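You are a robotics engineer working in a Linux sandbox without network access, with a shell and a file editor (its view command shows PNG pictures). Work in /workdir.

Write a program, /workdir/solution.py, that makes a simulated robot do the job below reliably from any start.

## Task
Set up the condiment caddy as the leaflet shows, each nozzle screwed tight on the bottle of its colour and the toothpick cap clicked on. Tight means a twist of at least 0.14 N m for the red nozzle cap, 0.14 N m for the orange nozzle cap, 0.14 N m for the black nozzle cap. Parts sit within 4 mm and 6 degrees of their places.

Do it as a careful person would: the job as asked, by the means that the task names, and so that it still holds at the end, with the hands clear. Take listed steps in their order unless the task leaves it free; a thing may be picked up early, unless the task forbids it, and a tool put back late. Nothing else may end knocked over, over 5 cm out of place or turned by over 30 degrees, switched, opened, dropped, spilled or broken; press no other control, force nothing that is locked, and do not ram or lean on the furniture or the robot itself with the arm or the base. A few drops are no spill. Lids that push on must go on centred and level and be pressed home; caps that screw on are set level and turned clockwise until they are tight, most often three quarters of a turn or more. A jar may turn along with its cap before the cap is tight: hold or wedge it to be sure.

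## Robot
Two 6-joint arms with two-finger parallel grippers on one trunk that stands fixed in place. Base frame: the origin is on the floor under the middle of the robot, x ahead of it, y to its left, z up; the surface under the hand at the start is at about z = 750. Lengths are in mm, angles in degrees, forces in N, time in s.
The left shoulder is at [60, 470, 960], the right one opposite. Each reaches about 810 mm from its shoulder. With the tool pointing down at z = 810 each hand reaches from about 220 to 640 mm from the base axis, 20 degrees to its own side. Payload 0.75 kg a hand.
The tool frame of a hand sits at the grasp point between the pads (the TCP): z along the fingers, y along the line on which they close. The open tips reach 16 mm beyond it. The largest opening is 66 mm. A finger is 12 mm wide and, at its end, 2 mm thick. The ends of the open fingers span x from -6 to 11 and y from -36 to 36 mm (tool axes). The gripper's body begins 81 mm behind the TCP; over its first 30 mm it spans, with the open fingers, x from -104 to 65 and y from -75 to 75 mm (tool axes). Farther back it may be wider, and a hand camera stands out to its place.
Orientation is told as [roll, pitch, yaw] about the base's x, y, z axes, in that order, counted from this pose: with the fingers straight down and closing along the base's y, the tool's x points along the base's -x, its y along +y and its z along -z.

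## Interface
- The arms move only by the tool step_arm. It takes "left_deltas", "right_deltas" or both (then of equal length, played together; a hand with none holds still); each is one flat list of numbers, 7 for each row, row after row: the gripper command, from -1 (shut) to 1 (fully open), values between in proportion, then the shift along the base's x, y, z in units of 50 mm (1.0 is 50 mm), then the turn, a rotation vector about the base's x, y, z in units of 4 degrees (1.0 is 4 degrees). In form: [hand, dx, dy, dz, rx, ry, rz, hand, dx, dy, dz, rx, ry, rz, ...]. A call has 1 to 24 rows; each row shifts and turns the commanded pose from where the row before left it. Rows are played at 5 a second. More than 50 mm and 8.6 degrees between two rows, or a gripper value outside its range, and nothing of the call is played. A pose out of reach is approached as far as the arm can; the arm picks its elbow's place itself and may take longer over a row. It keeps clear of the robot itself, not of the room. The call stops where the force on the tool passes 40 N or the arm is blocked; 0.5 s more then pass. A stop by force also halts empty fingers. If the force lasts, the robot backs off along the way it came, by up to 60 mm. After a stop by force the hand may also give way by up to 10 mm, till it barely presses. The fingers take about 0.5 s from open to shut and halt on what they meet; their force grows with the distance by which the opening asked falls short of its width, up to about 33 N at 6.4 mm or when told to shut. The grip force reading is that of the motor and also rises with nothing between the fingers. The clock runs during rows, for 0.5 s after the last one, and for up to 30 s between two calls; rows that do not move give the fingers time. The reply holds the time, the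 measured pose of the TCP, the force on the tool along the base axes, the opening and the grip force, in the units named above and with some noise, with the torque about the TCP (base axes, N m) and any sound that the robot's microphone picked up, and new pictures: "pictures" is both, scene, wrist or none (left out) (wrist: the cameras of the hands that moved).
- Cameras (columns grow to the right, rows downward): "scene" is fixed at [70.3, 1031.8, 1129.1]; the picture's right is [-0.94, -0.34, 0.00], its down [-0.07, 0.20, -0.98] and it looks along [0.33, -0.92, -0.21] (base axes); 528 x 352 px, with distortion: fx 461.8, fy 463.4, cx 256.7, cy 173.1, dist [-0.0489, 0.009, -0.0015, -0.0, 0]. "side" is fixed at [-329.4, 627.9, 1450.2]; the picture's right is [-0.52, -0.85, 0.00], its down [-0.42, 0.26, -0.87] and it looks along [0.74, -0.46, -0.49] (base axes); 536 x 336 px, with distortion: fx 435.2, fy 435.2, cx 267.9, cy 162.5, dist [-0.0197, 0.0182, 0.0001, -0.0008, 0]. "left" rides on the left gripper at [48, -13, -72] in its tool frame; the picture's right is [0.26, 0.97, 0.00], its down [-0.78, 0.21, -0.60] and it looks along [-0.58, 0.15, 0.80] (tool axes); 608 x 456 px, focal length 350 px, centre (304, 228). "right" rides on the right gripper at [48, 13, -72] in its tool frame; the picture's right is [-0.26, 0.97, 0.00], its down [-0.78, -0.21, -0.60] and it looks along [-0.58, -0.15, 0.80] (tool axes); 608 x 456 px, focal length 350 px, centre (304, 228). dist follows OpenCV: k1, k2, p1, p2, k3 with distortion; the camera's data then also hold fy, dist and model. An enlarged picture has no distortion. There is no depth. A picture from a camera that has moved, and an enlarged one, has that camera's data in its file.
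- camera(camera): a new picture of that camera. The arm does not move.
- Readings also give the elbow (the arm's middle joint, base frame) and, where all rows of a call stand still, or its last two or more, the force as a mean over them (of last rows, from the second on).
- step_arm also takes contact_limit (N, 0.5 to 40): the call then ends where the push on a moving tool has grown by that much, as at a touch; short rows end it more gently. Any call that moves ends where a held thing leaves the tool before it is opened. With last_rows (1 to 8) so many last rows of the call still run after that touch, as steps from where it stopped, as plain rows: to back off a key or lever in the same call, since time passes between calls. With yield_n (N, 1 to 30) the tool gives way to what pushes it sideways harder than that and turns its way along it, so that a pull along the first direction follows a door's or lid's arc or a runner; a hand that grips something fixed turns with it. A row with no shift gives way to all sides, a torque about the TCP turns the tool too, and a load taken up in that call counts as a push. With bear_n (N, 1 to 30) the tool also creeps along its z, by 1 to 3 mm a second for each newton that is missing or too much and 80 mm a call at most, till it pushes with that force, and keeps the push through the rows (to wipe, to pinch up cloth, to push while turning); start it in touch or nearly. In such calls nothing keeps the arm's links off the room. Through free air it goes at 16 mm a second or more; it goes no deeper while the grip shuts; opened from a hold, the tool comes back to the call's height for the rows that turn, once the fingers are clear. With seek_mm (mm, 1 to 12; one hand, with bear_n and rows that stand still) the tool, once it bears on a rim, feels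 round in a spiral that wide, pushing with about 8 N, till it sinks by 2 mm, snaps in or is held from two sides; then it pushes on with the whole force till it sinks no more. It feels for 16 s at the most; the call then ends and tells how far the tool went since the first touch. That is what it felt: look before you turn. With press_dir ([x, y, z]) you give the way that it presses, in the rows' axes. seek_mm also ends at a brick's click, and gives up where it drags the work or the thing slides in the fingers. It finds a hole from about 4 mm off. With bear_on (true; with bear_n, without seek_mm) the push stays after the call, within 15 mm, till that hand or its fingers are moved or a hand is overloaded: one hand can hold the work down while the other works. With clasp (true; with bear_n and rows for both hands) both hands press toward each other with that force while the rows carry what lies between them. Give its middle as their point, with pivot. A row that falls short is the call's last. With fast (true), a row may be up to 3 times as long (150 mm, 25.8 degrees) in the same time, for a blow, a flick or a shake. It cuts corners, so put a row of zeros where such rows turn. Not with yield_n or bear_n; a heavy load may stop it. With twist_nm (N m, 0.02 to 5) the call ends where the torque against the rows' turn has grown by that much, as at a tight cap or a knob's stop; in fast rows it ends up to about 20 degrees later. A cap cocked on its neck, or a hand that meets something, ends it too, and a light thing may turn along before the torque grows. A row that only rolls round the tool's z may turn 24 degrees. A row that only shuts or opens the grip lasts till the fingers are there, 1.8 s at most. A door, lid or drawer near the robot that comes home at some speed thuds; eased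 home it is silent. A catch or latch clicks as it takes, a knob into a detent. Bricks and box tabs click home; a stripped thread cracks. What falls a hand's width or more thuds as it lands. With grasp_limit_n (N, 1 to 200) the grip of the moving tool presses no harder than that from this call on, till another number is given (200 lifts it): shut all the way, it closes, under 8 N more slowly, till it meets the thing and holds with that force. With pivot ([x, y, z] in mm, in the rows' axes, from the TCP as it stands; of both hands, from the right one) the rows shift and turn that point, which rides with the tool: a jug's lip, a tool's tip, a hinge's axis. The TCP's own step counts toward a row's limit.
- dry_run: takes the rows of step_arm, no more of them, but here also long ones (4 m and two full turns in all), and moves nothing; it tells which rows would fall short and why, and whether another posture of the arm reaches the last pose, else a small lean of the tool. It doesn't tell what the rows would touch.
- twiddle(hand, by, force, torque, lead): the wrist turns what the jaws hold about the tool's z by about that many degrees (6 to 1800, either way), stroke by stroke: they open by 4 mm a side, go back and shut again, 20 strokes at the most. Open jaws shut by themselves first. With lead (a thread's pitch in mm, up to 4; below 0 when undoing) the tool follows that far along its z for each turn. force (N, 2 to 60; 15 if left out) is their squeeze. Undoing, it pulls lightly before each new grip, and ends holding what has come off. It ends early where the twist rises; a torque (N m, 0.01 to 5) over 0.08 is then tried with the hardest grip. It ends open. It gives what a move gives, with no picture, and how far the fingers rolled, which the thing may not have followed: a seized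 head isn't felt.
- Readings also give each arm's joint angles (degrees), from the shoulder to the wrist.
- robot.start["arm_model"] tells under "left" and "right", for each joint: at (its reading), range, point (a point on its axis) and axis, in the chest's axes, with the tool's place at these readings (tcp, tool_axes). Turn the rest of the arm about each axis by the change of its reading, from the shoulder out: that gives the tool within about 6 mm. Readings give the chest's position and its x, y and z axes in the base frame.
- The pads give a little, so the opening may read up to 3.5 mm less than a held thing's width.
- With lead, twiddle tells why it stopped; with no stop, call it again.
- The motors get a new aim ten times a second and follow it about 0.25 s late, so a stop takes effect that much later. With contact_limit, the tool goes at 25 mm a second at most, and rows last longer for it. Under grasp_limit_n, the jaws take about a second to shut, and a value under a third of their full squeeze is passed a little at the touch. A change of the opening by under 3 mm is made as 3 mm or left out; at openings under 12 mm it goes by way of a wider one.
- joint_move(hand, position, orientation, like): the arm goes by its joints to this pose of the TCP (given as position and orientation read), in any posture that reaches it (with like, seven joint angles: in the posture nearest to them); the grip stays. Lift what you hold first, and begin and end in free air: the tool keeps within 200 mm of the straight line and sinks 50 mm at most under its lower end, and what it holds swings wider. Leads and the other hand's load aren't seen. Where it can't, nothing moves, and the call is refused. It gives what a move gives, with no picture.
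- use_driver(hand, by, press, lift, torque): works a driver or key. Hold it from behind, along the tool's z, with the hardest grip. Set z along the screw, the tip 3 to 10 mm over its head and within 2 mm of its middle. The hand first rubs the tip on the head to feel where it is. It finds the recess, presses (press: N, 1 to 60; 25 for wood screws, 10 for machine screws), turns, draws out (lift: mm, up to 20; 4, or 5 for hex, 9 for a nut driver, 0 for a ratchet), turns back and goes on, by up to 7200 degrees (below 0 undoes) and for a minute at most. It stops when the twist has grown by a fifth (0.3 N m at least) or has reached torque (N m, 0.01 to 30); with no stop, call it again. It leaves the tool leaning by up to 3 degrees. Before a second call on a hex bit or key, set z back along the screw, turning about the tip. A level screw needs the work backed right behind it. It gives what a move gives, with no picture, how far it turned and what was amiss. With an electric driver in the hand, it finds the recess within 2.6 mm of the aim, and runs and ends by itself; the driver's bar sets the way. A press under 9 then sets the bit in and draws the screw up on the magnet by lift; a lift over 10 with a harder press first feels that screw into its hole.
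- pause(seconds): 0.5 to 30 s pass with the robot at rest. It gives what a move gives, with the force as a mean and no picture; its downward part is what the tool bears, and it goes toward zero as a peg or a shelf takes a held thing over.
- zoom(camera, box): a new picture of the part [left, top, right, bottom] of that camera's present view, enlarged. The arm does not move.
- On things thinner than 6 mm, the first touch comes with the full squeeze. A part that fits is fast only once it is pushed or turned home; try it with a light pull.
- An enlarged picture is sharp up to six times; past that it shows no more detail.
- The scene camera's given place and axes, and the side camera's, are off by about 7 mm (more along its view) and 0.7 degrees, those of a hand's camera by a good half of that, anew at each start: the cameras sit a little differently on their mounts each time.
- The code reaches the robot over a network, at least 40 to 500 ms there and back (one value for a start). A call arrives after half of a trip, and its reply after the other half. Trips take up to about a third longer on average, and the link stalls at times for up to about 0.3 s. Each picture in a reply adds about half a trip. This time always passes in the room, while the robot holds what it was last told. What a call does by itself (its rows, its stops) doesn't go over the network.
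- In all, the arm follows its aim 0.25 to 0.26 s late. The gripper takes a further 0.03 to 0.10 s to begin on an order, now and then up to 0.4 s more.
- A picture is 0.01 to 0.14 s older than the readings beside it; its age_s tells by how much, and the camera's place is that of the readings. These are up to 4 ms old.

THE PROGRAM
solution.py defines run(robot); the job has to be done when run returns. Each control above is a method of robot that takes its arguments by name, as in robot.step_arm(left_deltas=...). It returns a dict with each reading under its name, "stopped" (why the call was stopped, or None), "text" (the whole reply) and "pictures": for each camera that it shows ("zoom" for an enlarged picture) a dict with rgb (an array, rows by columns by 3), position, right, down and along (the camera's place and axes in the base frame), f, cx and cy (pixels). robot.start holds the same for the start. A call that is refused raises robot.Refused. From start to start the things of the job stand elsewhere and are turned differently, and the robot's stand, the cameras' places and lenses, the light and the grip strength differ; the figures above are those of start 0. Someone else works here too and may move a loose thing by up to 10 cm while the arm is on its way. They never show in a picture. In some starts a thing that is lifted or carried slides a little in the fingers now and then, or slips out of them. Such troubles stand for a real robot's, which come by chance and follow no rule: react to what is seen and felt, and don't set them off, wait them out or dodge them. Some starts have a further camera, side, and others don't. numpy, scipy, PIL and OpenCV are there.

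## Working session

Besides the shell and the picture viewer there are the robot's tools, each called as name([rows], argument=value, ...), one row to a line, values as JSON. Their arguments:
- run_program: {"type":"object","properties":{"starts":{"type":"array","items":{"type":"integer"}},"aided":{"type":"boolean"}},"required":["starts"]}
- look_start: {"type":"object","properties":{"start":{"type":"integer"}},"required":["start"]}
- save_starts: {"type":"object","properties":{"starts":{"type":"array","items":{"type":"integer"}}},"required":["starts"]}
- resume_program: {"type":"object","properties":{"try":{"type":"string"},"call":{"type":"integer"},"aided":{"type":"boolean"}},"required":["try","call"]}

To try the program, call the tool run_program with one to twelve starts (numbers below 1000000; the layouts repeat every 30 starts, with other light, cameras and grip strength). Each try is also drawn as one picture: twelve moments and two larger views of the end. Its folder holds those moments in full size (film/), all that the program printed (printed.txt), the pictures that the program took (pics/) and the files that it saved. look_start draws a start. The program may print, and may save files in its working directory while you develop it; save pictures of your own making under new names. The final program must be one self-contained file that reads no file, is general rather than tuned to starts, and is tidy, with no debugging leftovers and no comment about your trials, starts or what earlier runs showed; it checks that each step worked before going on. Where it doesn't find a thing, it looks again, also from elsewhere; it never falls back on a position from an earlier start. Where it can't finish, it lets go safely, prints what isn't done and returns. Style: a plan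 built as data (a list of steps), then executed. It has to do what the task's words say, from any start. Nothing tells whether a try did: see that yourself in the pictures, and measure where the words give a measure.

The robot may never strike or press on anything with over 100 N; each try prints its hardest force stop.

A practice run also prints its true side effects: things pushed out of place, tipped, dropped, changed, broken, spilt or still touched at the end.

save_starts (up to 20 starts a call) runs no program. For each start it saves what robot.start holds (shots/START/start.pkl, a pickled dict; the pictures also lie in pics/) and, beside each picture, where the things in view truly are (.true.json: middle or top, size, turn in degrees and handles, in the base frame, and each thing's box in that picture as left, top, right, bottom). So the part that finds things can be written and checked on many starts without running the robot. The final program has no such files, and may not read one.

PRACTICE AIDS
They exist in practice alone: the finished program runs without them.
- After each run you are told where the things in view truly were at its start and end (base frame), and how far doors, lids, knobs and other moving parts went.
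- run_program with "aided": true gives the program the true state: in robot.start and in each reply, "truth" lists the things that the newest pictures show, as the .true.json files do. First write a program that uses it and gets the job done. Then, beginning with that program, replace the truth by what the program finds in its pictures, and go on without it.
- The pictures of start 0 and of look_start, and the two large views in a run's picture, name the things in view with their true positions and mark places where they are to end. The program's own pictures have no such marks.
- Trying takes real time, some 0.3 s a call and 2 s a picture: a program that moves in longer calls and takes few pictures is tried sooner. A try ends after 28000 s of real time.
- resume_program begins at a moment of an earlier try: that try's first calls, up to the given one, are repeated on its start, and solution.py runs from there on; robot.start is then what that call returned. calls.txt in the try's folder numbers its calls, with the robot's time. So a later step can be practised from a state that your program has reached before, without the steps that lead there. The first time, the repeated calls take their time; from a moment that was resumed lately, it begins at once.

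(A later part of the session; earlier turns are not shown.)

```bash
cd /workdir; cat src/50_motion.py src/60_calibrate.py src/65_search.py
```

```text
# ---------------------------------------------------------------- moving without collisions

class Obstacles:
    """Rounded boxes and balls to keep clear of, and the table."""

    def __init__(self, placed, balls=None, leeway=0.0):
        blocks = np.vstack([shape.blocks for shape, _ in placed])
        frames = np.array([T for shape, T in placed for _ in shape.blocks])
        self.axes = frames[:, :3, :3]
        self.middles = frames[:, :3, 3] + np.einsum("bij,bj->bi", self.axes, blocks[:, :3])
        self.sizes = norm(blocks[:, 3:6])
        self.corners = blocks[:, 6:]
        self.halves = blocks[:, 3:6] - self.corners * [1, 1, 0]
        self.balls, self.leeway = balls, leeway

    def gaps(self, centres, radii=0.0, floor=True):
        """The free space around each ball."""
        gaps = centres[:, 2] - TABLE if floor else np.full(len(centres), 99.0)
        low, high = centres.min(axis=0), centres.max(axis=0)
        near = norm(self.middles - np.clip(self.middles, low, high)) < self.sizes + 80
        if near.any():
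            local = (centres - self.middles[near, None]) @ self.axes[near]
            out = abs(local) - self.halves[near, None]
            x, y, z = out[..., 0], out[..., 1], out[..., 2]
            flat = (np.hypot(np.maximum(x, 0), np.maximum(y, 0)) + np.minimum(np.maximum(x, y), 0)
                    - self.corners[near])
            solid = np.hypot(np.maximum(flat, 0), np.maximum(z, 0)) + np.minimum(np.maximum(flat, z), 0)
            gaps = np.minimum(gaps, solid.min(axis=0))
        if self.balls is not None:
            others, sizes = self.balls
            near = norm(others - np.clip(others, low, high)) < sizes + 80
            if near.any():
                apart = norm(centres - others[near, None]) - sizes[near, None]
                gaps = np.minimum(gaps, apart.min(axis=0))
        return gaps - radii + self.leeway


def between(arm, a, b, hold=None):
    """Joint angles along a move; a held thing tips no more than it has to."""
    if hold is None:
        span = norm(arm.tool(b)[:3, 3] - arm.tool(a)[:3, 3])
        return list(np.linspace(a, b, 2 + int(max(span / 18, abs(b - a).max() / (3.5 * DEG))))[1:])
    path, loose = [a], between(arm, a, b)
    first, last = ((arm.tool(q) @ hold)[:3, 2] for q in (a, b))
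    for k, q in enumerate(loose, 1):
        T = arm.tool(q)
        wanted = unit(first + (last - first) * k / len(loose))
        q = arm.joints(turned(T, swing((T @ hold)[:3, 2], wanted), T[:3, 3] - HAND * T[:3, 2]), True)
        if q is None or abs(q - path[-1]).max() > 14 * DEG:
            return None
        path.append(q)
    return path[1:]


def straight(arm, A, B, step=8.0):
    """Joint angles along a straight move of the tool, or None."""
    turn = norm(rotvec(B[:3, :3] @ A[:3, :3].T))
    count = 1 + int(max(norm(B[:3, 3] - A[:3, 3]) / step, turn / (4 * DEG)))
    path = [arm.joints(blend(A, B, t), True) for t in np.linspace(0, 1, count + 1)]
    if any(q is None for q in path) or abs(np.diff(path, axis=0)).max() > 20 * DEG:
        return None
    return path[1:]


class Rig:
    """The robot and what is known of the things around it."""

    def __init__(self, robot):
        self.robot = robot
        self.arms = [Arm(name, robot.start) for name in ("left", "right")]
        self.things = catalogue()
        self.room = {DECK: np.eye(4), WALL: pose(p=(0, -600, 0))}
        self.unknown = NOT_YET_SEEN
        self.table = None
        self.leeway = 0.0
        self.bumps = self.snaps = 0
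        self.reply = robot.start

    def other(self, arm):
        return self.arms[1 - self.arms.index(arm)]

    def placed(self, but=()):
        adrift = [rider for thing in self.things.values() if thing.pose is None
                  for rider in self.riders(thing)]
        return [(thing.shape, thing.pose) for thing in self.things.values()
                if thing not in adrift and thing not in but]

    def holder(self, thing):
        return next((arm for arm in self.arms if arm.load is thing), None)

    def riders(self, thing):
        """A thing and all that is seated on it."""
        return [thing] + [rider for other in self.things.values()
                          if other.base is thing and other.seated for rider in self.riders(other)]

    def move(self, thing, T):
        """Notes a new pose of a thing, and so of all that is seated on it."""
        thing.pose = T
        if thing.seated:
            thing.on_base = inverse(thing.base.pose) @ T
        for rider in self.riders(thing)[1:]:
            rider.pose = rider.base.pose @ rider.on_base

    def forget(self, thing):
        if thing.pose is not None:
            thing.last_seen, thing.pose, thing.seated = thing.pose, None, False

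    def inside_table(self, points):
        """How far points lie inside the table's edges."""
        return np.minimum(points[:, :2] - self.table[0], self.table[1] - points[:, :2]).min(axis=1)

    def obstacles(self, arm=None, but=()):
        """Everything but some things and their riders; for an arm, the other arm too."""
        balls = None
        if arm is not None:
            other = self.other(arm)
            centres, radii = other.balls(other.q, other.opening)
            keep = (radii > 0) | (np.arange(len(radii)) % 7 == 0)
            balls = centres[keep], radii[keep] + 30
            but = (*but, arm.load)
        but = [rider for thing in but if thing for rider in self.riders(thing)]
        return Obstacles([*self.room.items(), *self.unknown, *self.placed(but)], balls, self.leeway)

    def call(self, control, **arguments):
        try:
            self.reply = getattr(self.robot, control)(**arguments)
        except self.robot.Refused as refusal:
            raise Trouble(f"a call was refused: {refusal}") from refusal
        self.snaps += bool(re.search("heard.*(snap|click)", self.reply["text"]))
        for arm in self.arms:
            arm.read(self.reply)
            if arm.load is not None:
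                self.move(arm.load, arm.tool() @ arm.hold)
        return self.reply

    def send(self, arm, commands, **options):
        """Plays one row for each commanded pose; returns why it was stopped, if it was."""
        for k in range(0, len(commands), 24):
            batch, rows = commands[k:k + 24], []
            for A, B in zip([arm.command, *batch], batch):
                rows += [2 * arm.grip / WIDEST - 1, *(B[:3, 3] - A[:3, 3]) / 50,
                         *rotvec(B[:3, :3] @ A[:3, :3].T) / (4 * DEG)]
            reply = self.call("step_arm", **{arm.name + "_deltas": list(map(float, rows))}, **options)
            arm.command = batch[-1]
            stopped = reply["stopped"] or ("out of reach" in reply["text"] and "out of reach")
            if stopped:
                arm.restart()
                self.bumps += bool(re.search("force|blocked", stopped))
            if arm.load is not None and not arm.holds(arm.grasp.width):
                raise Lost(arm.load)
            if stopped:
                return stopped
        return None

    def play(self, arm, path, speed=200.0, rest=0, **options):
        """Moves through joint angles at an even pace, then rests for some rows."""
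        poses = [arm.command, *map(arm.command_for, path)]
        lengths = [max(norm(B[:3, 3] - A[:3, 3]) / (speed / 5),
                       norm(rotvec(B[:3, :3] @ A[:3, :3].T)) / (8 * DEG * min(1, speed / 100)), 1e-6)
                   for A, B in zip(poses, poses[1:])]
        marks = np.r_[0, np.cumsum(lengths)]
        ticks = np.linspace(0, marks[-1], 2 + int(marks[-1]))[1:]
        places = np.interp(ticks, marks, np.arange(len(poses)))
        commands = [blend(poses[k], poses[k + 1], t - k)
                    for t in places for k in [min(int(t), len(poses) - 2)]]
        return self.send(arm, commands + commands[-1:] * rest, **options)

    def open(self, arm, width, **options):
        arm.grip = float(np.clip(width, 0, WIDEST))
        self.send(arm, [arm.command], **options)

    def gap(self, arm, q, obstacles, opening=None, load=None, hold=None):
        """The least free space around an arm and what it holds."""
        centres, radii = arm.balls(q, arm.opening if opening is None else opening)
        if load is not None:
            skin = apply(arm.tool(q) @ hold, load.shape.skin)
            centres, radii = np.vstack([centres, skin]), np.r_[radii, np.zeros(len(skin))]
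        return obstacles.gaps(centres, radii).min()

    def route(self, arm, goal):
        """A clear way to joint angles: direct, or by postures that are tried at random."""
        obstacles, start = self.obstacles(arm), arm.aim
        hold = arm.hold if arm.load is not None else None

        def gap(q):
            return self.gap(arm, q, obstacles, max(arm.opening, arm.grip), arm.load, hold)

        ends = [(arm.tool(q)[:3, 3], gap(q)) for q in (start, goal)]

        def leg(a, b, margin):
            path = between(arm, a, b, hold)
            for k in RANDOM.permutation(len(path or [])):
                here = arm.tool(path[k])[:3, 3]
                needed = min([margin] + [room - 2 + 0.15 * norm(here - end) for end, room in ends])
                if gap(path[k]) < needed:
                    return None
            return path

        def wander(q, reach, stray):
            T = arm.tool(q)
            inward = unit((arm.shoulder - T[:3, 3]) * (1 - UP))
            shift = RANDOM.uniform(0.2, 1) * UP + RANDOM.uniform() ** 2 * inward + RANDOM.normal(0, stray, 3)
            turn = RANDOM.normal(0, stray, 3) * (UP + 0.4 * (1 - UP) * (hold is None))
            return arm.joints(shifted(turned(T, rot(turn), T[:3, 3]), reach * shift))

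        direct = leg(start, goal, 22)
        if direct:
            return direct
        trees = [[start]], [[goal]]
        for attempt in range(900):
            margin, mine, theirs = max(22 - attempt / 25, 7), trees[attempt % 2], trees[1 - attempt % 2]
            way = mine[RANDOM.integers(len(mine)) if attempt % 4 > 1 and attempt > 30 else 0]
            via = wander(way[-1], RANDOM.uniform(30, min(60 + 5 * attempt, 280)), min(0.15 + attempt / 150, 0.6))
            step = via is not None and leg(way[-1], via, margin)
            if step:
                mine.append(way + step)
                for other in sorted(theirs, key=lambda other: norm(other[-1] - via))[:3]:
                    across = leg(via, other[-1], margin)
                    if across:
                        path = mine[-1] + across[:-1] + other[::-1]
                        return path[::-1][1:] if attempt % 2 else path[1:]
        return None

    def travel(self, arm, goal, rest=4):
        path = None if goal is None else self.route(arm, goal)
        if path is None:
            raise Trouble(f"the {arm.name} arm finds no clear way")
        stopped = self.play(arm, path, 160 if arm.load else 230, rest)
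        if stopped:
            raise Trouble(f"the {arm.name} arm was stopped: {stopped}")

    def glide(self, arm, T, speed=80.0, rest=0, **options):
        """A straight move from where the tool was last sent."""
        path = straight(arm, arm.tool(arm.aim), T)
        if path is None:
            raise Trouble(f"the {arm.name} arm cannot reach")
        return self.play(arm, path, speed, rest, **options)

    def learn(self, arm, gain=1.0):
        """Corrects later commands by how far the joints have come to rest from their aim."""
        arm.bias = arm.bias + gain * np.clip(arm.aim - arm.q, -4 * DEG, 4 * DEG)

    def settle(self, arm, T, back, tolerance, point=(0, 0, 0), tries=3):
        """Brings a point that rides on the tool to its place; returns how far it is off.

        After a miss it backs off and comes in again, so that friction acts the same way.
        """
        stopped = self.glide(arm, T, 35, 1)
        q, far = arm.aim, arm.joints(shifted(T, back), True)
        for attempt in range(tries + 1):
            if stopped:
                raise Trouble(f"the {arm.name} arm was stopped: {stopped}")
            miss = apply(arm.tool(), point) - apply(T, point)
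            if attempt == tries or far is None or norm(
                    miss - 0.55 * unit(back) * (miss @ unit(back))) < tolerance:
                return miss
            self.learn(arm, 0.9 - 0.2 * attempt)
            side = np.where(far - q > -0.05 * DEG, 1, -1)
            self.play(arm, [q + side * np.maximum(abs(far - q), 0.4 * DEG)], 120)
            stopped = self.play(arm, [q], 35, 1)

    @contextlib.contextmanager
    def lenient(self, leeway):
        """Lets plans come nearer to things and to the arms' limits."""
        self.leeway = leeway
        for arm in self.arms:
            arm.straining = True
        try:
            yield
        finally:
            self.leeway = 0.0
            for arm in self.arms:
                arm.straining = False

    def snap(self, arm, points=None):
        """A new view through a hand's camera, enlarged to show these points if any are given."""
        if points is None:
            picture = self.robot.camera(camera=arm.name)["pictures"][arm.name]
        else:
            picture = self.robot.zoom(camera=arm.name, box=arm.frame(points))["pictures"]["zoom"]
        tool = arm.tool(arm.joints_at(picture))
        other = self.other(arm)
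        view = View(picture, tool @ arm.mount, arm.fingers(tool, arm.opening), arm.gain)
        if view.project(other.tool()[:3, 3])[1] > 60 and norm(other.tool()[:3, 3] - tool[:3, 3]) < 450:
            view.screens += [*other.fingers(other.tool(), other.opening), (PALM, other.tool())]
        return view


# ---------------------------------------------------------------- calibrating on the caddy

ERROR_SPREAD = np.r_[np.array([1.5, 1.5, 2, 3, 3, 3]) * DEG, [3] * 3, [0.4 * DEG] * 3,
                     [3] * 3, [0.8 * DEG] * 3]


def tool_axes(azimuth, tilt, lean=0.0, spin=0.0):
    """The tool pointing down, then tipped outward along an azimuth."""
    return rz(azimuth) @ ry(-tilt) @ rx(lean) @ TOOL_DOWN @ rz(spin)


def aimed(arm, target, distance, axes):
    """Joint angles that show a point a little above the middle of the hand's picture."""
    ray = axes @ arm.mount[:3, :3] @ unit(np.array([0, -0.18, 1]))
    return arm.joints(pose(axes, target - distance * ray - axes @ arm.mount[:3, 3]))


def viewpoints(rig, arm, target, distances, count, wide=1.0, room=30):
    """Random clear postures from which the hand's camera is turned to a point."""
    obstacles, found = rig.obstacles(arm), []
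    outward = heading(target - arm.shoulder)
    for _ in range(count * 15):
        axes = tool_axes(outward + wide * RANDOM.uniform(-60, 60) * DEG,
                         RANDOM.uniform(-35, 35) * DEG, wide * RANDOM.uniform(-25, 25) * DEG)
        q = aimed(arm, target, RANDOM.uniform(*distances), axes)
        if q is not None and rig.gap(arm, q, obstacles, None, arm.load, arm.hold) > room:
            found.append(q)
            if len(found) == count:
                break
    return found


def park(rig, arm):
    """Moves an arm out of the other's way."""
    place = arm.shoulder + [270, -30 * arm.side, 110]
    q = arm.joints(pose(tool_axes(0, 0), place))
    if abs(q - arm.aim).max() > 2 * DEG:
        rig.travel(arm, q, 0)


def caddy_candidates(view):
    """Poses at which the picture shows dark pockets in a bright top, laid out as the caddy's."""
    cell, half = 3.0, 56
    xs, ys = np.arange(120, 860, cell), np.arange(-520, 320, cell)
    plane = np.stack([*np.meshgrid(xs, ys), np.full((len(ys), len(xs)), TABLE + CADDY_TOP)], -1)
    light = np.log(lookup(view.image, view.project(plane)[0])[..., :2].sum(2) + 20)
    detail = np.clip(light - cv2.GaussianBlur(light, (0, 0), 6), -0.25, 0.25)
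    drawn = np.zeros((2 * half + 1,) * 2, np.float32)
    for x, y, *size in [(0, 0, 135, 80, 0), *POCKETS.values()]:
        corners = ring(0, *size, x=x, y=y)[:, :2] / cell + half
        cv2.fillPoly(drawn, [(corners * 8).astype(np.int32)], float(size[0] == 135), shift=3)
    drawn -= cv2.GaussianBlur(drawn, (0, 0), 4)
    found = []
    for yaw, scale in itertools.product(range(0, 360, 5), (0.94, 1, 1.06)):
        turn = cv2.getRotationMatrix2D((half, half), -yaw, scale)
        match = cv2.matchTemplate(detail, cv2.warpAffine(drawn, turn, drawn.shape), cv2.TM_CCORR)
        _, score, _, (column, row) = cv2.minMaxLoc(match)
        top = plane[row + half, column + half]
        top = top + (top - view.camera[:3, 3]) * (1 / scale - 1)
        found.append((score / scale, pose(rz(yaw * DEG), top - CADDY_TOP * UP)))
    return [T for _, T in sorted(found, key=lambda item: -item[0])[:5]]


def sight_caddy(view, guess, spread):
    """The caddy's pose as one picture alone shows it."""
    best = fit([view], CADDY, guess, spread) if guess is not None else Fit(None)
    if best.support < 0.5:
        best = max([best] + [fit([view], CADDY, T, freedom(5, 9, 2.5 * DEG, 2.5 * DEG))
                             for T in caddy_candidates(view)], key=lambda found: found.support)
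    if best.support > 0.25:
        best = fit([view], CADDY, best.pose, freedom(3, 4, DEG, DEG), passes=(0.4, 0, 0), blur=0)
    return best


def adjust(rig, sightings, state):
    """Finds the caddy's place and both arms' errors from what the cameras saw of the caddy."""
    spread = np.r_[500, 500, 10, ERROR_SPREAD, ERROR_SPREAD]

    def adopt(x):
        rig.things["caddy"].pose = pose(rz(x[2]), (x[0], x[1], TABLE))
        for arm, errors in zip(rig.arms, x[3:].reshape(2, -1)):
            arm.set_errors(errors)

    def residuals(scaled):
        adopt(scaled * spread)
        caddy, out = rig.things["caddy"].pose, [scaled]
        for arm, q, seen, weights in sightings:
            T = arm.tool(q) @ arm.mount @ seen
            miss = weights @ np.r_[apply(T, CADDY.middle) - apply(caddy, CADDY.middle),
                                   rotvec(T[:3, :3] @ caddy[:3, :3].T)]
            out.append(miss / (1 + miss @ miss / 30) ** 0.25)
        return np.concatenate(out)

    state = least_squares(residuals, state / spread, max_nfev=12).x * spread
    adopt(state)
    return state


def calibrate(rig, count=8):
    """Looks at the caddy from many sides with each hand; returns the views."""
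    caddy, sightings, shots, state = rig.things["caddy"], [], [], None
    floor = np.diag([0.25] * 3 + [0.05 * DEG] * 3) ** 2
    for arm in rig.arms[::-1]:
        park(rig, rig.other(arm))
        used = []
        for _ in range(2 * count):
            if caddy.pose is None:
                target = np.array([490, -100, TABLE]) + RANDOM.normal(0, 8, 3) * len(shots) * (1 - UP)
                choices = viewpoints(rig, arm, target, (400, 460), 20, 0.4)
                q = max(choices, key=lambda q: -(arm.tool(q) @ arm.mount)[2, 2])
            else:
                choices = viewpoints(rig, arm, caddy.middle, (240, 400), 40, min(1, 0.4 + len(used) / 3))
                q = max(choices, key=lambda q: min(
                    norm((q - old) * [2, 1.5, 1.5, 1, 1, 0.6]) for old in used or [-q]))
            rig.travel(arm, q, 6)
            view = rig.snap(arm)
            q = arm.joints(view.camera @ inverse(arm.mount))
            q = arm.q if q is None else q
            shots.append((arm, q, view))
            doubt = 1 / (1 + len(used))
            seen = sight_caddy(view, caddy.pose, freedom(14, 10, 2.5 * DEG, 2.5 * DEG) * doubt)
            if seen.support < 0.4:
                continue
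            used.append(q)
            weights = np.linalg.cholesky(np.linalg.inv(
                4 * np.linalg.inv(seen.information + 1e-6 * np.eye(6)) + floor)).T
            sightings.append((arm, q, inverse(view.camera) @ seen.pose, weights))
            if state is None:
                state = np.r_[seen.pose[:2, 3], heading(seen.pose[:3, 0]), np.zeros(36)]
            state = adjust(rig, sightings, state)
            if len(used) == count:
                break
        if len(used) < 4:
            raise Trouble("the caddy is not to be seen")
    for arm, q, view in shots:
        view.camera, view.screens = arm.tool(q) @ arm.mount, arm.fingers(arm.tool(q), arm.opening)
    for arm in rig.arms:
        around = [view.colours(apply(caddy.pose, ring(0, 170))[None]) for by, _, view in shots if by is arm]
        arm.gain *= TABLE_COLOUR / np.median(np.vstack([rgb[seen] for rgb, seen in around]), axis=0)
    return [view for _, _, view in shots]


# ---------------------------------------------------------------- looking for things

SURE = 0.22


def view_from(rig, arm, q):
    rig.travel(arm, q, 6)
    return rig.snap(arm)


def survey(rig, views, count=6):
    """Adds views of those parts of the table that have been seen least."""
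    cells = box(np.arange(220, 790, 40), np.arange(-560, 430, 40), [TABLE + 20])

    def shows(view):
        pixels, depth = view.project(cells)
        seen = view.inside(pixels, 20) & (depth > 0) & view.clear(cells)
        return seen * np.minimum(1, 430 / norm(cells - view.camera[:3, 3])) ** 3

    for arm in [arm for arm in rig.arms if arm.load is None]:
        park(rig, rig.other(arm))
        views.append(rig.snap(arm))
        choices = []
        for target in RANDOM.permutation(cells[cells[:, 1] * arm.side > -150])[:120]:
            for q in viewpoints(rig, arm, target, (290, 420), 1):
                view = copy.copy(views[-1])
                view.camera, view.screens = arm.tool(q) @ arm.mount, arm.fingers(arm.tool(q), arm.opening)
                choices.append((q, shows(view)))
        known = sum(map(shows, views))
        chosen = []
        for _ in range(count):
            q, seen = max(choices, key=lambda choice: choice[1] @ (1 + known) ** -2.0)
            choices = [choice for choice in choices if abs(choice[0] - q).max() > 12 * DEG]
            chosen.append(q)
            known = known + seen
        for q in sorted(chosen, key=lambda q: q[0] * arm.side):
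            views.append(view_from(rig, arm, q))


def views_around(rig, points, count, distances=(230, 360)):
    """Views of some points from different sides; so many by each free hand."""
    target, placed = (points.min(axis=0) + points.max(axis=0)) / 2, rig.placed()
    views, known = [], np.zeros(len(points))

    def merit(choice):
        _, eye, seen = choice
        apart = min([1] + [angle(eye - target, view.camera[:3, 3] - target) for view in views])
        return (0.05 + (seen / (1 + known)).mean()) * apart

    for arm in [arm for arm in rig.arms if arm.load is None]:
        park(rig, rig.other(arm))
        choices = [(q, eye, unhidden(points, eye, placed))
                   for q in viewpoints(rig, arm, target, distances, 30)
                   for eye in [(arm.tool(q) @ arm.mount)[:3, 3]]]
        for _ in range(min(count, len(choices))):
            q, _, seen = max(choices, key=merit)
            views.append(view_from(rig, arm, q))
            known += seen
    return views


def recognise_card(rig, views):
    """Finds the card beside the handle, and with it the rack in which both stand."""
    handle, card = rig.things["handle"], rig.things["card"]
    places = [P @ IN_RACK for P in handle.variants(handle.pose)]
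    merit, T = best_supported(rig, views, card, places, 3)
    if merit > SURE / 3:
        card.pose, rig.room[RACK] = T, T @ inverse(card.rests[0] @ IN_RACK)


def recognise(rig, views, thing, rests, area=None):
    """Notes where the views show a thing; tells whether they do."""
    merit, T = detect(rig, views, thing, rests, area)
    if thing.shape is LEAFLET and T is not None and merit < 0.35:
        beside = [T @ pose(p=(x, 0, 0)) for x in range(-160, 161, 20)]
        merit, T = best_supported(rig, views, thing, beside, 12)
    if thing.last_seen is not None:
        likely = [P for P in (thing.last_seen, thing.taken_from) if P is not None]
        if thing.grips and thing.base.pose is not None:
            likely += [thing.goal] * (norm(thing.last_seen[:2, 3] - thing.goal[:2, 3]) < 25)
        merit, T = max((merit, T), best_supported(rig, views, thing, likely), key=lambda item: item[0])
        thing.confirmed = T is not None and distance(thing, T, thing.last_seen) < 5
    if merit < SURE * (0.5 if thing.shape is LEAFLET else 1):
        return False
    rig.move(thing, T)
    if thing.shape is LEAFLET:
        rig.room[LEAFLET_STAND] = T @ inverse(pose(LEAFLET_LEAN))
    if thing.shape is HANDLE and rig.things["card"].taken_from is None and not lying(thing):
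        recognise_card(rig, views)
    return True


def look_round(rig):
    """Calibrates the arms and finds all things."""
    views = calibrate(rig)
    for _ in range(3):
        survey(rig, views)
        rig.table = table_corners(views)
        rig.room[WALL] = pose(p=(0, min(-600, rig.table[0][1]), 0))
        missing = [thing for thing in rig.things.values()
                   if thing.pose is None and not recognise(rig, views, thing, thing.rests)]
        if not any(thing.grips for thing in missing):
            break
    rig.unknown = []


def locate(rig, thing):
    """Looks for a thing again: around where it was last seen, then on the whole table."""
    rests, views = (*thing.rests, *thing.falls), []
    for reach in (130, 220, None) if thing.last_seen is not None else (None,):
        area = None
        if thing.last_seen is not None:
            near = np.r_[apply(thing.last_seen, thing.shape.middle)[:2], TABLE]
            wary = box((-130, 130), (-130, 130), (0, min(thing.shape.high[2], 125)))
            rig.unknown = [(Shape([wary], step=999), pose(p=near))]
        if reach is None:
            survey(rig, views)
        else:
            around = near + box((-0.6, 0, 0.6), (-0.6, 0, 0.6), [15 / reach]) * reach
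            views += views_around(rig, around, 2, (130 + reach, 230 + reach))
            area = near[:2] - reach - thing.shape.radius / 2, near[:2] + reach + thing.shape.radius / 2
        rig.unknown = []
        if views and recognise(rig, views, thing, rests, area):
            if thing.grips and thing.base.pose is not None and distance(thing, thing.pose, thing.goal) < 9:
                check_seat(rig, views, thing)
            return
    raise Trouble(f"the {thing.name} is not to be found")


def take_stock(rig):
    """Looks over the table for whether the loose things still are where they were."""
    views = []
    survey(rig, views, 4)
    for thing in rig.things.values():
        if thing.grips and thing.pose is not None and not thing.seated and not rig.holder(thing):
            if clearest(views, thing, thing.pose, rig.placed([thing]), 1) and best_supported(
                    rig, views, thing, [thing.pose])[0] < SURE / 2:
                rig.forget(thing)
                locate(rig, thing)
```

```bash
cd /workdir; cat src/70_plan.py
```

```text
# ---------------------------------------------------------------- choosing grasps

STANDOFF = 50.0
TO_TAKE, TO_LEAVE = (20, 14, 9), (14, 9, 3)  # how much wider than a thing the fingers may open


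@dataclass(eq=False)
class Grasp:
    """tool: the tool's pose in the thing's frame; point: where it holds the thing."""
    tool: np.ndarray
    point: np.ndarray
    width: float
    cost: float = 0.0

    @property
    def tilt(self):
        return angle(self.tool[:3, 2], -UP)


@dataclass
class Stance:
    """An arm with a grasp on a thing that is at a pose, its fingers opening so wide."""
    arm: Arm
    grasp: Grasp
    pose: np.ndarray
    opening: float
    cost: float

    @property
    def tool(self):
        return self.pose @ self.grasp.tool


def lying(thing):
    return thing.pose[2, 2] < 0.7


def grasps_of(thing, fine):
    """Grasps that keep the hand clear of the thing itself and the fingertips above its foot."""
    itself, found = Obstacles([(thing.shape, np.eye(4))]), []
    steepest = 150 if lying(thing) else 70
    for grip, tilt in itertools.product(thing.grips, range(-steepest, steepest + 1, 5 if fine else 10)):
        point = np.array([grip.x, 0, grip.z])
        for bite in np.arange(grip.bite, 2.9, -0.5) if fine or grip.cost < 2 else ():
            T = pose(tool_axes(grip.spin, tilt * DEG), point) @ pose(p=(-PAD, 0, bite - TIP))
            centres, radii = hand_balls(T, grip.width + 10)
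            gaps = itself.gaps(centres, radii, floor=False)
            if gaps[:FINGERS_END].min() > 2 and gaps[FINGERS_END:].min() > 3 and centres[:6, 2].min() > 2.5:
                found.append(Grasp(T, point, grip.width, grip.cost))
                break
    return found


def posture_cost(q):
    """Grows with a tilted tool, a stretched arm and joints near their ends."""
    _, wrist, T = chain(q)
    tilt = np.arccos(np.clip(-T[2, 2], -1, 1))
    room = np.minimum(q - JOINT_LOW, JOINT_HIGH - q)[3:] / DEG
    return (0.8 * (tilt / (50 * DEG)) ** 2 + max(0, norm(wrist) - LONGEST + 30) ** 2 / 900
            + (np.maximum(0, 1 - room / [50, 15, 35]) ** 2).sum() + 0.1 * abs(q[5]) + 0.1 * abs(q[3]))


def squeeze_cost(arm, q, opening, obstacles):
    """Grows as the hand comes near other things; infinite if it would touch them."""
    centres, radii = arm.balls(q, opening)
    gaps, heights = obstacles.gaps(centres, radii, floor=False), centres[:, 2] - radii - TABLE
    fingers, body = gaps[:FINGERS_END].min(), np.minimum(gaps, heights)[FINGERS_END:].min()
    if min(fingers, heights.min()) < 2 or body < 3:
        return np.inf
    return 2.5 * max(0, 1 - fingers / 9) ** 2 + 3 * max(0, 1 - body / 18) ** 2


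def best_stance(arm, grasp, poses, obstacles, rise, spares):
    """The best of the poses for coming in with open fingers and for rising with the thing."""
    reachable, best = [], None
    for P in poses:
        T = P @ grasp.tool
        q = arm.joints(T) if T[2, 2] < 0.05 else None
        if q is not None:
            reachable.append((posture_cost(q) + grasp.cost, P, T, q))
    for cost, P, T, q in sorted(reachable, key=lambda item: item[0]):
        for spare, extra in zip(spares, (0, 0.3, 1)):
            if best is not None and cost + extra >= best.cost:
                break
            opening = min(WIDEST, grasp.width + spare)
            tight = squeeze_cost(arm, q, opening, obstacles)
            if tight == np.inf or (best is not None and cost + extra + tight >= best.cost):
                continue
            ways = [(arm.joints(shifted(T, way * share)), width) for share in (0.3, 0.6, 1)
                    for way, width in ((-STANDOFF * T[:3, 2], opening), (rise * UP, grasp.width))]
            if any(way is None or abs(way - q).max() > 50 * DEG for way, _ in ways):
                break
            tight = max([tight] + [squeeze_cost(arm, way, width, obstacles) for way, width in ways])
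            if tight < np.inf and (best is None or cost + extra + tight < best.cost):
                best = Stance(arm, grasp, P, opening, cost + extra + tight)
    return best


def stances(rig, thing, T, among, rise, spares=TO_TAKE, strain=0.0):
    """For each (arm, grasp) that can hold the thing at a pose, the best way to do so.

    With strain, the fingers meet the thing askew by that angle and turn it as they take it.
    """
    obstacles, variants, found = rig.obstacles(but=[thing]), thing.variants(T), {}
    axis = T[:3, 0] if thing.topple is None and not lying(thing) else UP
    for arm, grasp in among:
        poses = variants if not strain else [
            turned(P, rot(axis * turn), apply(P, grasp.point)) for P in variants for turn in (strain, -strain)]
        stance = best_stance(arm, grasp, poses, obstacles, rise, spares)
        if stance:
            found[arm, grasp] = stance
    return found


def seats(rig, thing, among):
    return stances(rig, thing, thing.goal, among, thing.depth + 25, TO_LEAVE)


def lift_of(thing):
    """How far a thing is raised straight up to be free of what it stands in."""
    if thing.base.pose is not None and norm(thing.pose[:2, 3] - thing.goal[:2, 3]) < 15:
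        return max(30, thing.goal[2, 3] + thing.depth + 15 - thing.pose[2, 3])
    return 30


def cheapest(found, count=7):
    """Only the few best stances of each arm."""
    ranked = sorted(found, key=lambda key: found[key].cost)
    return [key for arm in dict.fromkeys(key[0] for key in ranked) for key in
            [key for key in ranked if key[0] is arm][:count]]


def free_spots(rig, thing, arms, count):
    """Roomy places on the table within reach of these arms."""
    spots = table_grid(rig.table[0] + 40, rig.table[1] - 40)[::2, ::2].reshape(-1, 3)
    room = rig.obstacles(but=[thing]).gaps(spots + 12 * UP, floor=False) - norm(thing.shape.high[:2])
    far = np.max([norm((spots - arm.shoulder)[:, :2]) for arm in arms], axis=0)
    score = (np.minimum(room, 75) - 0.25 * np.maximum(far - 540, 0) - 0.4 * np.maximum(380 - far, 0)
             - 0.02 * norm(spots - thing.middle) - 999 * (room < 9))
    chosen = []
    for k in np.argsort(-score)[:2000]:
        if len(chosen) < count and room[k] >= 9 and all(norm(spots[k] - old) > 45 for old in chosen):
            chosen.append(spots[k])
    return chosen


def on_table(thing, T):
    return shifted(T, (TABLE - apply(T, thing.shape.corners)[:, 2].min()) * UP)


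def put_stance(rig, arm, thing, grasp, spot, rest, yaw=None):
    """How to set a thing down; one that rights itself may be let go while it still leans."""
    leans = [0.0]
    if rest[2, 2] > 0.9 and thing.topple and grasp.tilt > 45 * DEG:
        leans = thing.topple * np.array([0.3, 0.65, 1])
    hinge = unit(np.cross(grasp.tool[:3, 2], -UP))
    obstacles, best = rig.obstacles(but=[thing]), None
    for lean in leans:
        poses = [on_table(thing, P @ pose(rot(lean * hinge)))
                 for a in (np.arange(0, thing.period or 0.1, 15 * DEG) if yaw is None else [yaw])
                 for P in thing.variants(pose(rz(a), spot) @ rest)]
        stance = best_stance(arm, grasp, poses, obstacles, 25, TO_LEAVE)
        if stance:
            stance.cost += 2 * lean ** 2
            best = stance if best is None or stance.cost < best.cost else best
    return best


def via_table(rig, thing, picks, places):
    """The best way to stand the thing on the table where the next transfer seats it."""
    best, takers = (np.inf, None), cheapest(places)
    givers = cheapest({key: picks[key] for key in picks if key[1].tilt <= 65 * DEG + thing.topple})
    for giver, taker in itertools.product(rig.arms, repeat=2):
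        first, second = ([key for key in keys if key[0] is arm]
                         for keys, arm in ((givers, giver), (takers, taker)))
        for spot in free_spots(rig, thing, [giver, taker], 5) if first and second else ():
            for yaw in np.arange(0, thing.period or 0.1, 15 * DEG):
                onward = stances(rig, thing, pose(rz(yaw), spot), second, 30)
                rest = min([9.0 if lying(thing) else np.inf] + [
                    stance.cost + places[key].cost for key, stance in onward.items()])
                for key in first:
                    if picks[key].cost + rest < best[0]:
                        put = put_stance(rig, giver, thing, key[1], spot, np.eye(4), yaw)
                        if put and picks[key].cost + put.cost + rest < best[0]:
                            best = picks[key].cost + put.cost + rest, (picks[key], put)
    return best


def turn_round(rig, thing, picks, grasps):
    """The best way to lay a lying thing down again so that it can be stood up."""
    best = (np.inf, None)
    rest = pose(ry(angle(thing.pose[:3, 2], UP)), (-thing.shape.middle[2] / 3, 0, 0))
    righting = [grasp for grasp in grasps if grasp.tilt <= 55 * DEG + thing.topple]
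    for arm in dict.fromkeys(key[0] for key in picks):
        for spot, yaw in itertools.product(free_spots(rig, thing, [arm], 3), np.arange(12) * 30 * DEG):
            laid = on_table(thing, pose(rz(yaw), spot) @ rest)
            onward = stances(rig, thing, laid, [(arm, grasp) for grasp in righting[::2]], 30)
            for key in cheapest(picks, 4) if onward else ():
                cost = 8 + picks[key].cost + min(stance.cost for stance in onward.values())
                if key[0] is arm and cost < best[0]:
                    put = put_stance(rig, arm, thing, key[1], spot, rest, yaw)
                    if put and cost + put.cost < best[0]:
                        best = cost + put.cost, (picks[key], put)
    return best


def hands_apart(first, second):
    """The least space between two hands that are both on a thing."""
    (a, ra), (b, rb) = (hand_balls(grasp.tool, grasp.width + 16) for grasp in (first, second))
    return (cdist(a, b) - ra[:, None] - rb).min()


def meeting(thing, giver, given, taker, taken, obstacles):
    """The best place in the air for two hands to hold a thing, pointing at each other."""
    across = given.tool[:3, 2] - taken.tool[:3, 2]
    down = given.tool[:3, 2] + taken.tool[:3, 2] - 0.2 * UP if thing.topple is None else -UP
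    down = unit(down - across * (across @ down) / (across @ across) * (thing.topple is None))
    across = unit(across - down * (across @ down))
    inward = np.array([0, -giver.side, 0])
    square = (np.array([inward, -UP, np.cross(inward, -UP)]).T
              @ np.array([across, down, np.cross(across, down)]))
    best = None
    for x, z, roll in itertools.product((330, 400), (960, 1030), (0, -25, -50)):
        R = ry(roll * DEG * (thing.topple is None)) @ square
        P, cost = pose(R, np.array([x, 0, z]) - R @ (given.point + taken.point) / 2), 0.0
        for arm, T in ((giver, P @ given.tool), (taker, P @ taken.tool)):
            q, away = arm.joints(T), arm.joints(shifted(T, -STANDOFF * T[:3, 2]))
            if q is None or away is None:
                break
            cost += 0.5 * posture_cost(q) + squeeze_cost(arm, q, WIDEST, obstacles)
        else:
            if cost < (best.cost if best else np.inf):
                best = Stance(taker, taken, P, min(WIDEST, taken.width + 20), cost)
    return best


def via_hands(rig, thing, picks, places):
    """The best way to pass the thing to the other hand."""
    best, obstacles, tried = (np.inf, None), rig.obstacles(but=[thing]), 0
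    pairs = [(pick.cost + place.cost, pick, place) for pick in picks.values()
             for place in places.values() if pick.arm is not place.arm]
    for cost, pick, place in sorted(pairs, key=lambda pair: pair[0])[:2500]:
        if cost + 1 >= best[0] or tried > 60:
            break
        for variant in thing.variants(np.eye(4))[::1 if thing.period else 6]:
            grasp = place.grasp
            taken = Grasp(variant @ grasp.tool, apply(variant, grasp.point), grasp.width)
            apart = hands_apart(pick.grasp, taken)
            total = cost + 4 * max(0, 1 - apart / 25) ** 2
            if apart >= 9 and total + 1 < best[0]:
                tried += 1
                meet = meeting(thing, pick.arm, pick.grasp, place.arm, taken, obstacles)
                if meet and total + meet.cost < best[0] and obstacles.gaps(
                        apply(meet.pose, thing.shape.skin)).min() > 25:
                    best = total + meet.cost, (pick, meet)
    return best


def ways_on(rig, thing, picks, places, grasps):
    """The ways to go on from these picks: (cost, "seat" | "table" | "hands", pick, where to)."""
    ways = [(picks[key].cost + places[key].cost, "seat", picks[key], places[key])
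            for key in picks if key in places]
    detours = [("hands", via_hands, places)]
    if thing.topple is not None:
        detours = [("table", via_table, places),
                   ("table", turn_round, grasps) if lying(thing) else detours[0]]
    for rank, (kind, detour, onward) in enumerate(detours):
        if min([way[0] for way in ways], default=np.inf) > 5 + 7 * rank:
            cost, found = detour(rig, thing, picks, onward)
            if found:
                ways.append((cost + 2 + 2 * rank, kind, *found))
    return ways


def plan_transfer(rig, thing):
    """The best next move for a thing; awkward grasps are tried only if plain ones fail."""
    ways = []
    for level, strain in enumerate((0, 0, 8, 15, 22, 30, 40, 50, 62)):
        if level < 2:
            grasps = grasps_of(thing, level > 0)
            everyone = list(itertools.product(rig.arms, grasps))
            places = seats(rig, thing, everyone)
        picks = stances(rig, thing, thing.pose, everyone, lift_of(thing), TO_TAKE, strain * DEG)
        ways += [(cost + strain / 3, *way) for cost, *way in ways_on(rig, thing, picks, places, grasps)]
        if ways and min(way[0] for way in ways) < 9 + 2.5 * level:
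            break
    if not ways:
        raise Trouble(f"no way is found to carry the {thing.name}")
    return min(ways, key=lambda way: way[0])


def plan_onward(rig, thing, arm):
    """The best next move for a thing as it really sits in a hand."""
    key = arm, Grasp(inverse(arm.hold), arm.grasp.point, arm.grasp.width)
    picks = {key: Stance(*key, thing.pose, arm.opening, 0.0)}
    with rig.lenient(1.5):
        ways = [(place.cost, "seat", place) for place in seats(rig, thing, [key]).values()]
    for fine in (False, True):
        if min([way[0] for way in ways], default=np.inf) > 6 + 5 * fine:
            grasps = grasps_of(thing, fine)
            places = seats(rig, thing, itertools.product(rig.arms, grasps))
            ways += [(cost + 2, kind, to) for cost, kind, _, to in ways_on(rig, thing, picks, places, grasps)]
    if not ways:
        raise Trouble(f"the {thing.name} cannot be carried on as it is held")
    return min(ways, key=lambda way: way[0])[1:]


def best_order(rig, things):
    """The order in which the things, once seated, are least in the way of those that follow."""
    kept = {thing: thing.pose for thing in things}

    @functools.cache
    def cost(thing, before):
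        for other in things:
            other.pose = other.goal if other in before else kept[other]
        if thing.shape is NOZZLE:
            return plan_strokes(rig, thing)[0]
        near = min(rig.arms, key=lambda arm: norm(arm.shoulder - thing.middle))
        grasps = [grasp for grasp in grasps_of(thing, False) if grasp.tool[0, 2] >= 0]
        places = seats(rig, thing, itertools.product(rig.arms, grasps))
        return min([30] + [place.cost + 4 * (place.arm is not near) for place in places.values()])

    order = min(itertools.permutations(things), key=lambda order: sum(
        cost(thing, frozenset(order[:k])) for k, thing in enumerate(order)))
    for thing in things:
        thing.pose = kept[thing]
    return order


def plan_strokes(rig, nozzle):
    """The arm and the arc of tool poses with which a nozzle is best turned clockwise."""
    best, obstacles, grip = (99.0, None, None), rig.obstacles(but=[nozzle]), nozzle.grips[0]
    point = nozzle.goal[:3, 3] + (grip.z - 3) * UP
    for arm, tilt in itertools.product(rig.arms, range(-40, 66, 5)):
        tools = [pose(tool_axes(a * DEG, tilt * DEG), point) @ pose(p=(-PAD, 0, grip.bite - TIP))
                 for a in heading(point - arm.shoulder) / DEG + 180 * (tilt < 0) + np.arange(90, -91, -10)]
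        joints = [arm.joints(T) for T in tools]
        costs = [np.inf if q is None else posture_cost(q)
                 + squeeze_cost(arm, q, grip.width + 12, obstacles) for q in joints]
        for first, last in itertools.combinations(range(len(tools)), 2):
            if not 3 <= last - first <= 12 or max(costs[first:last + 1]) == np.inf:
                continue
            if abs(np.diff(joints[first:last + 1], axis=0)).max() > 25 * DEG:
                continue
            cost = max(costs[first:last + 1]) + 14 / (last - first)
            if cost < best[0] and all(arm.joints(shifted(T, -STANDOFF * T[:3, 2])) is not None
                                      for T in (tools[first], tools[last])):
                best = cost, arm, tools[first:last + 1]
    return best
```

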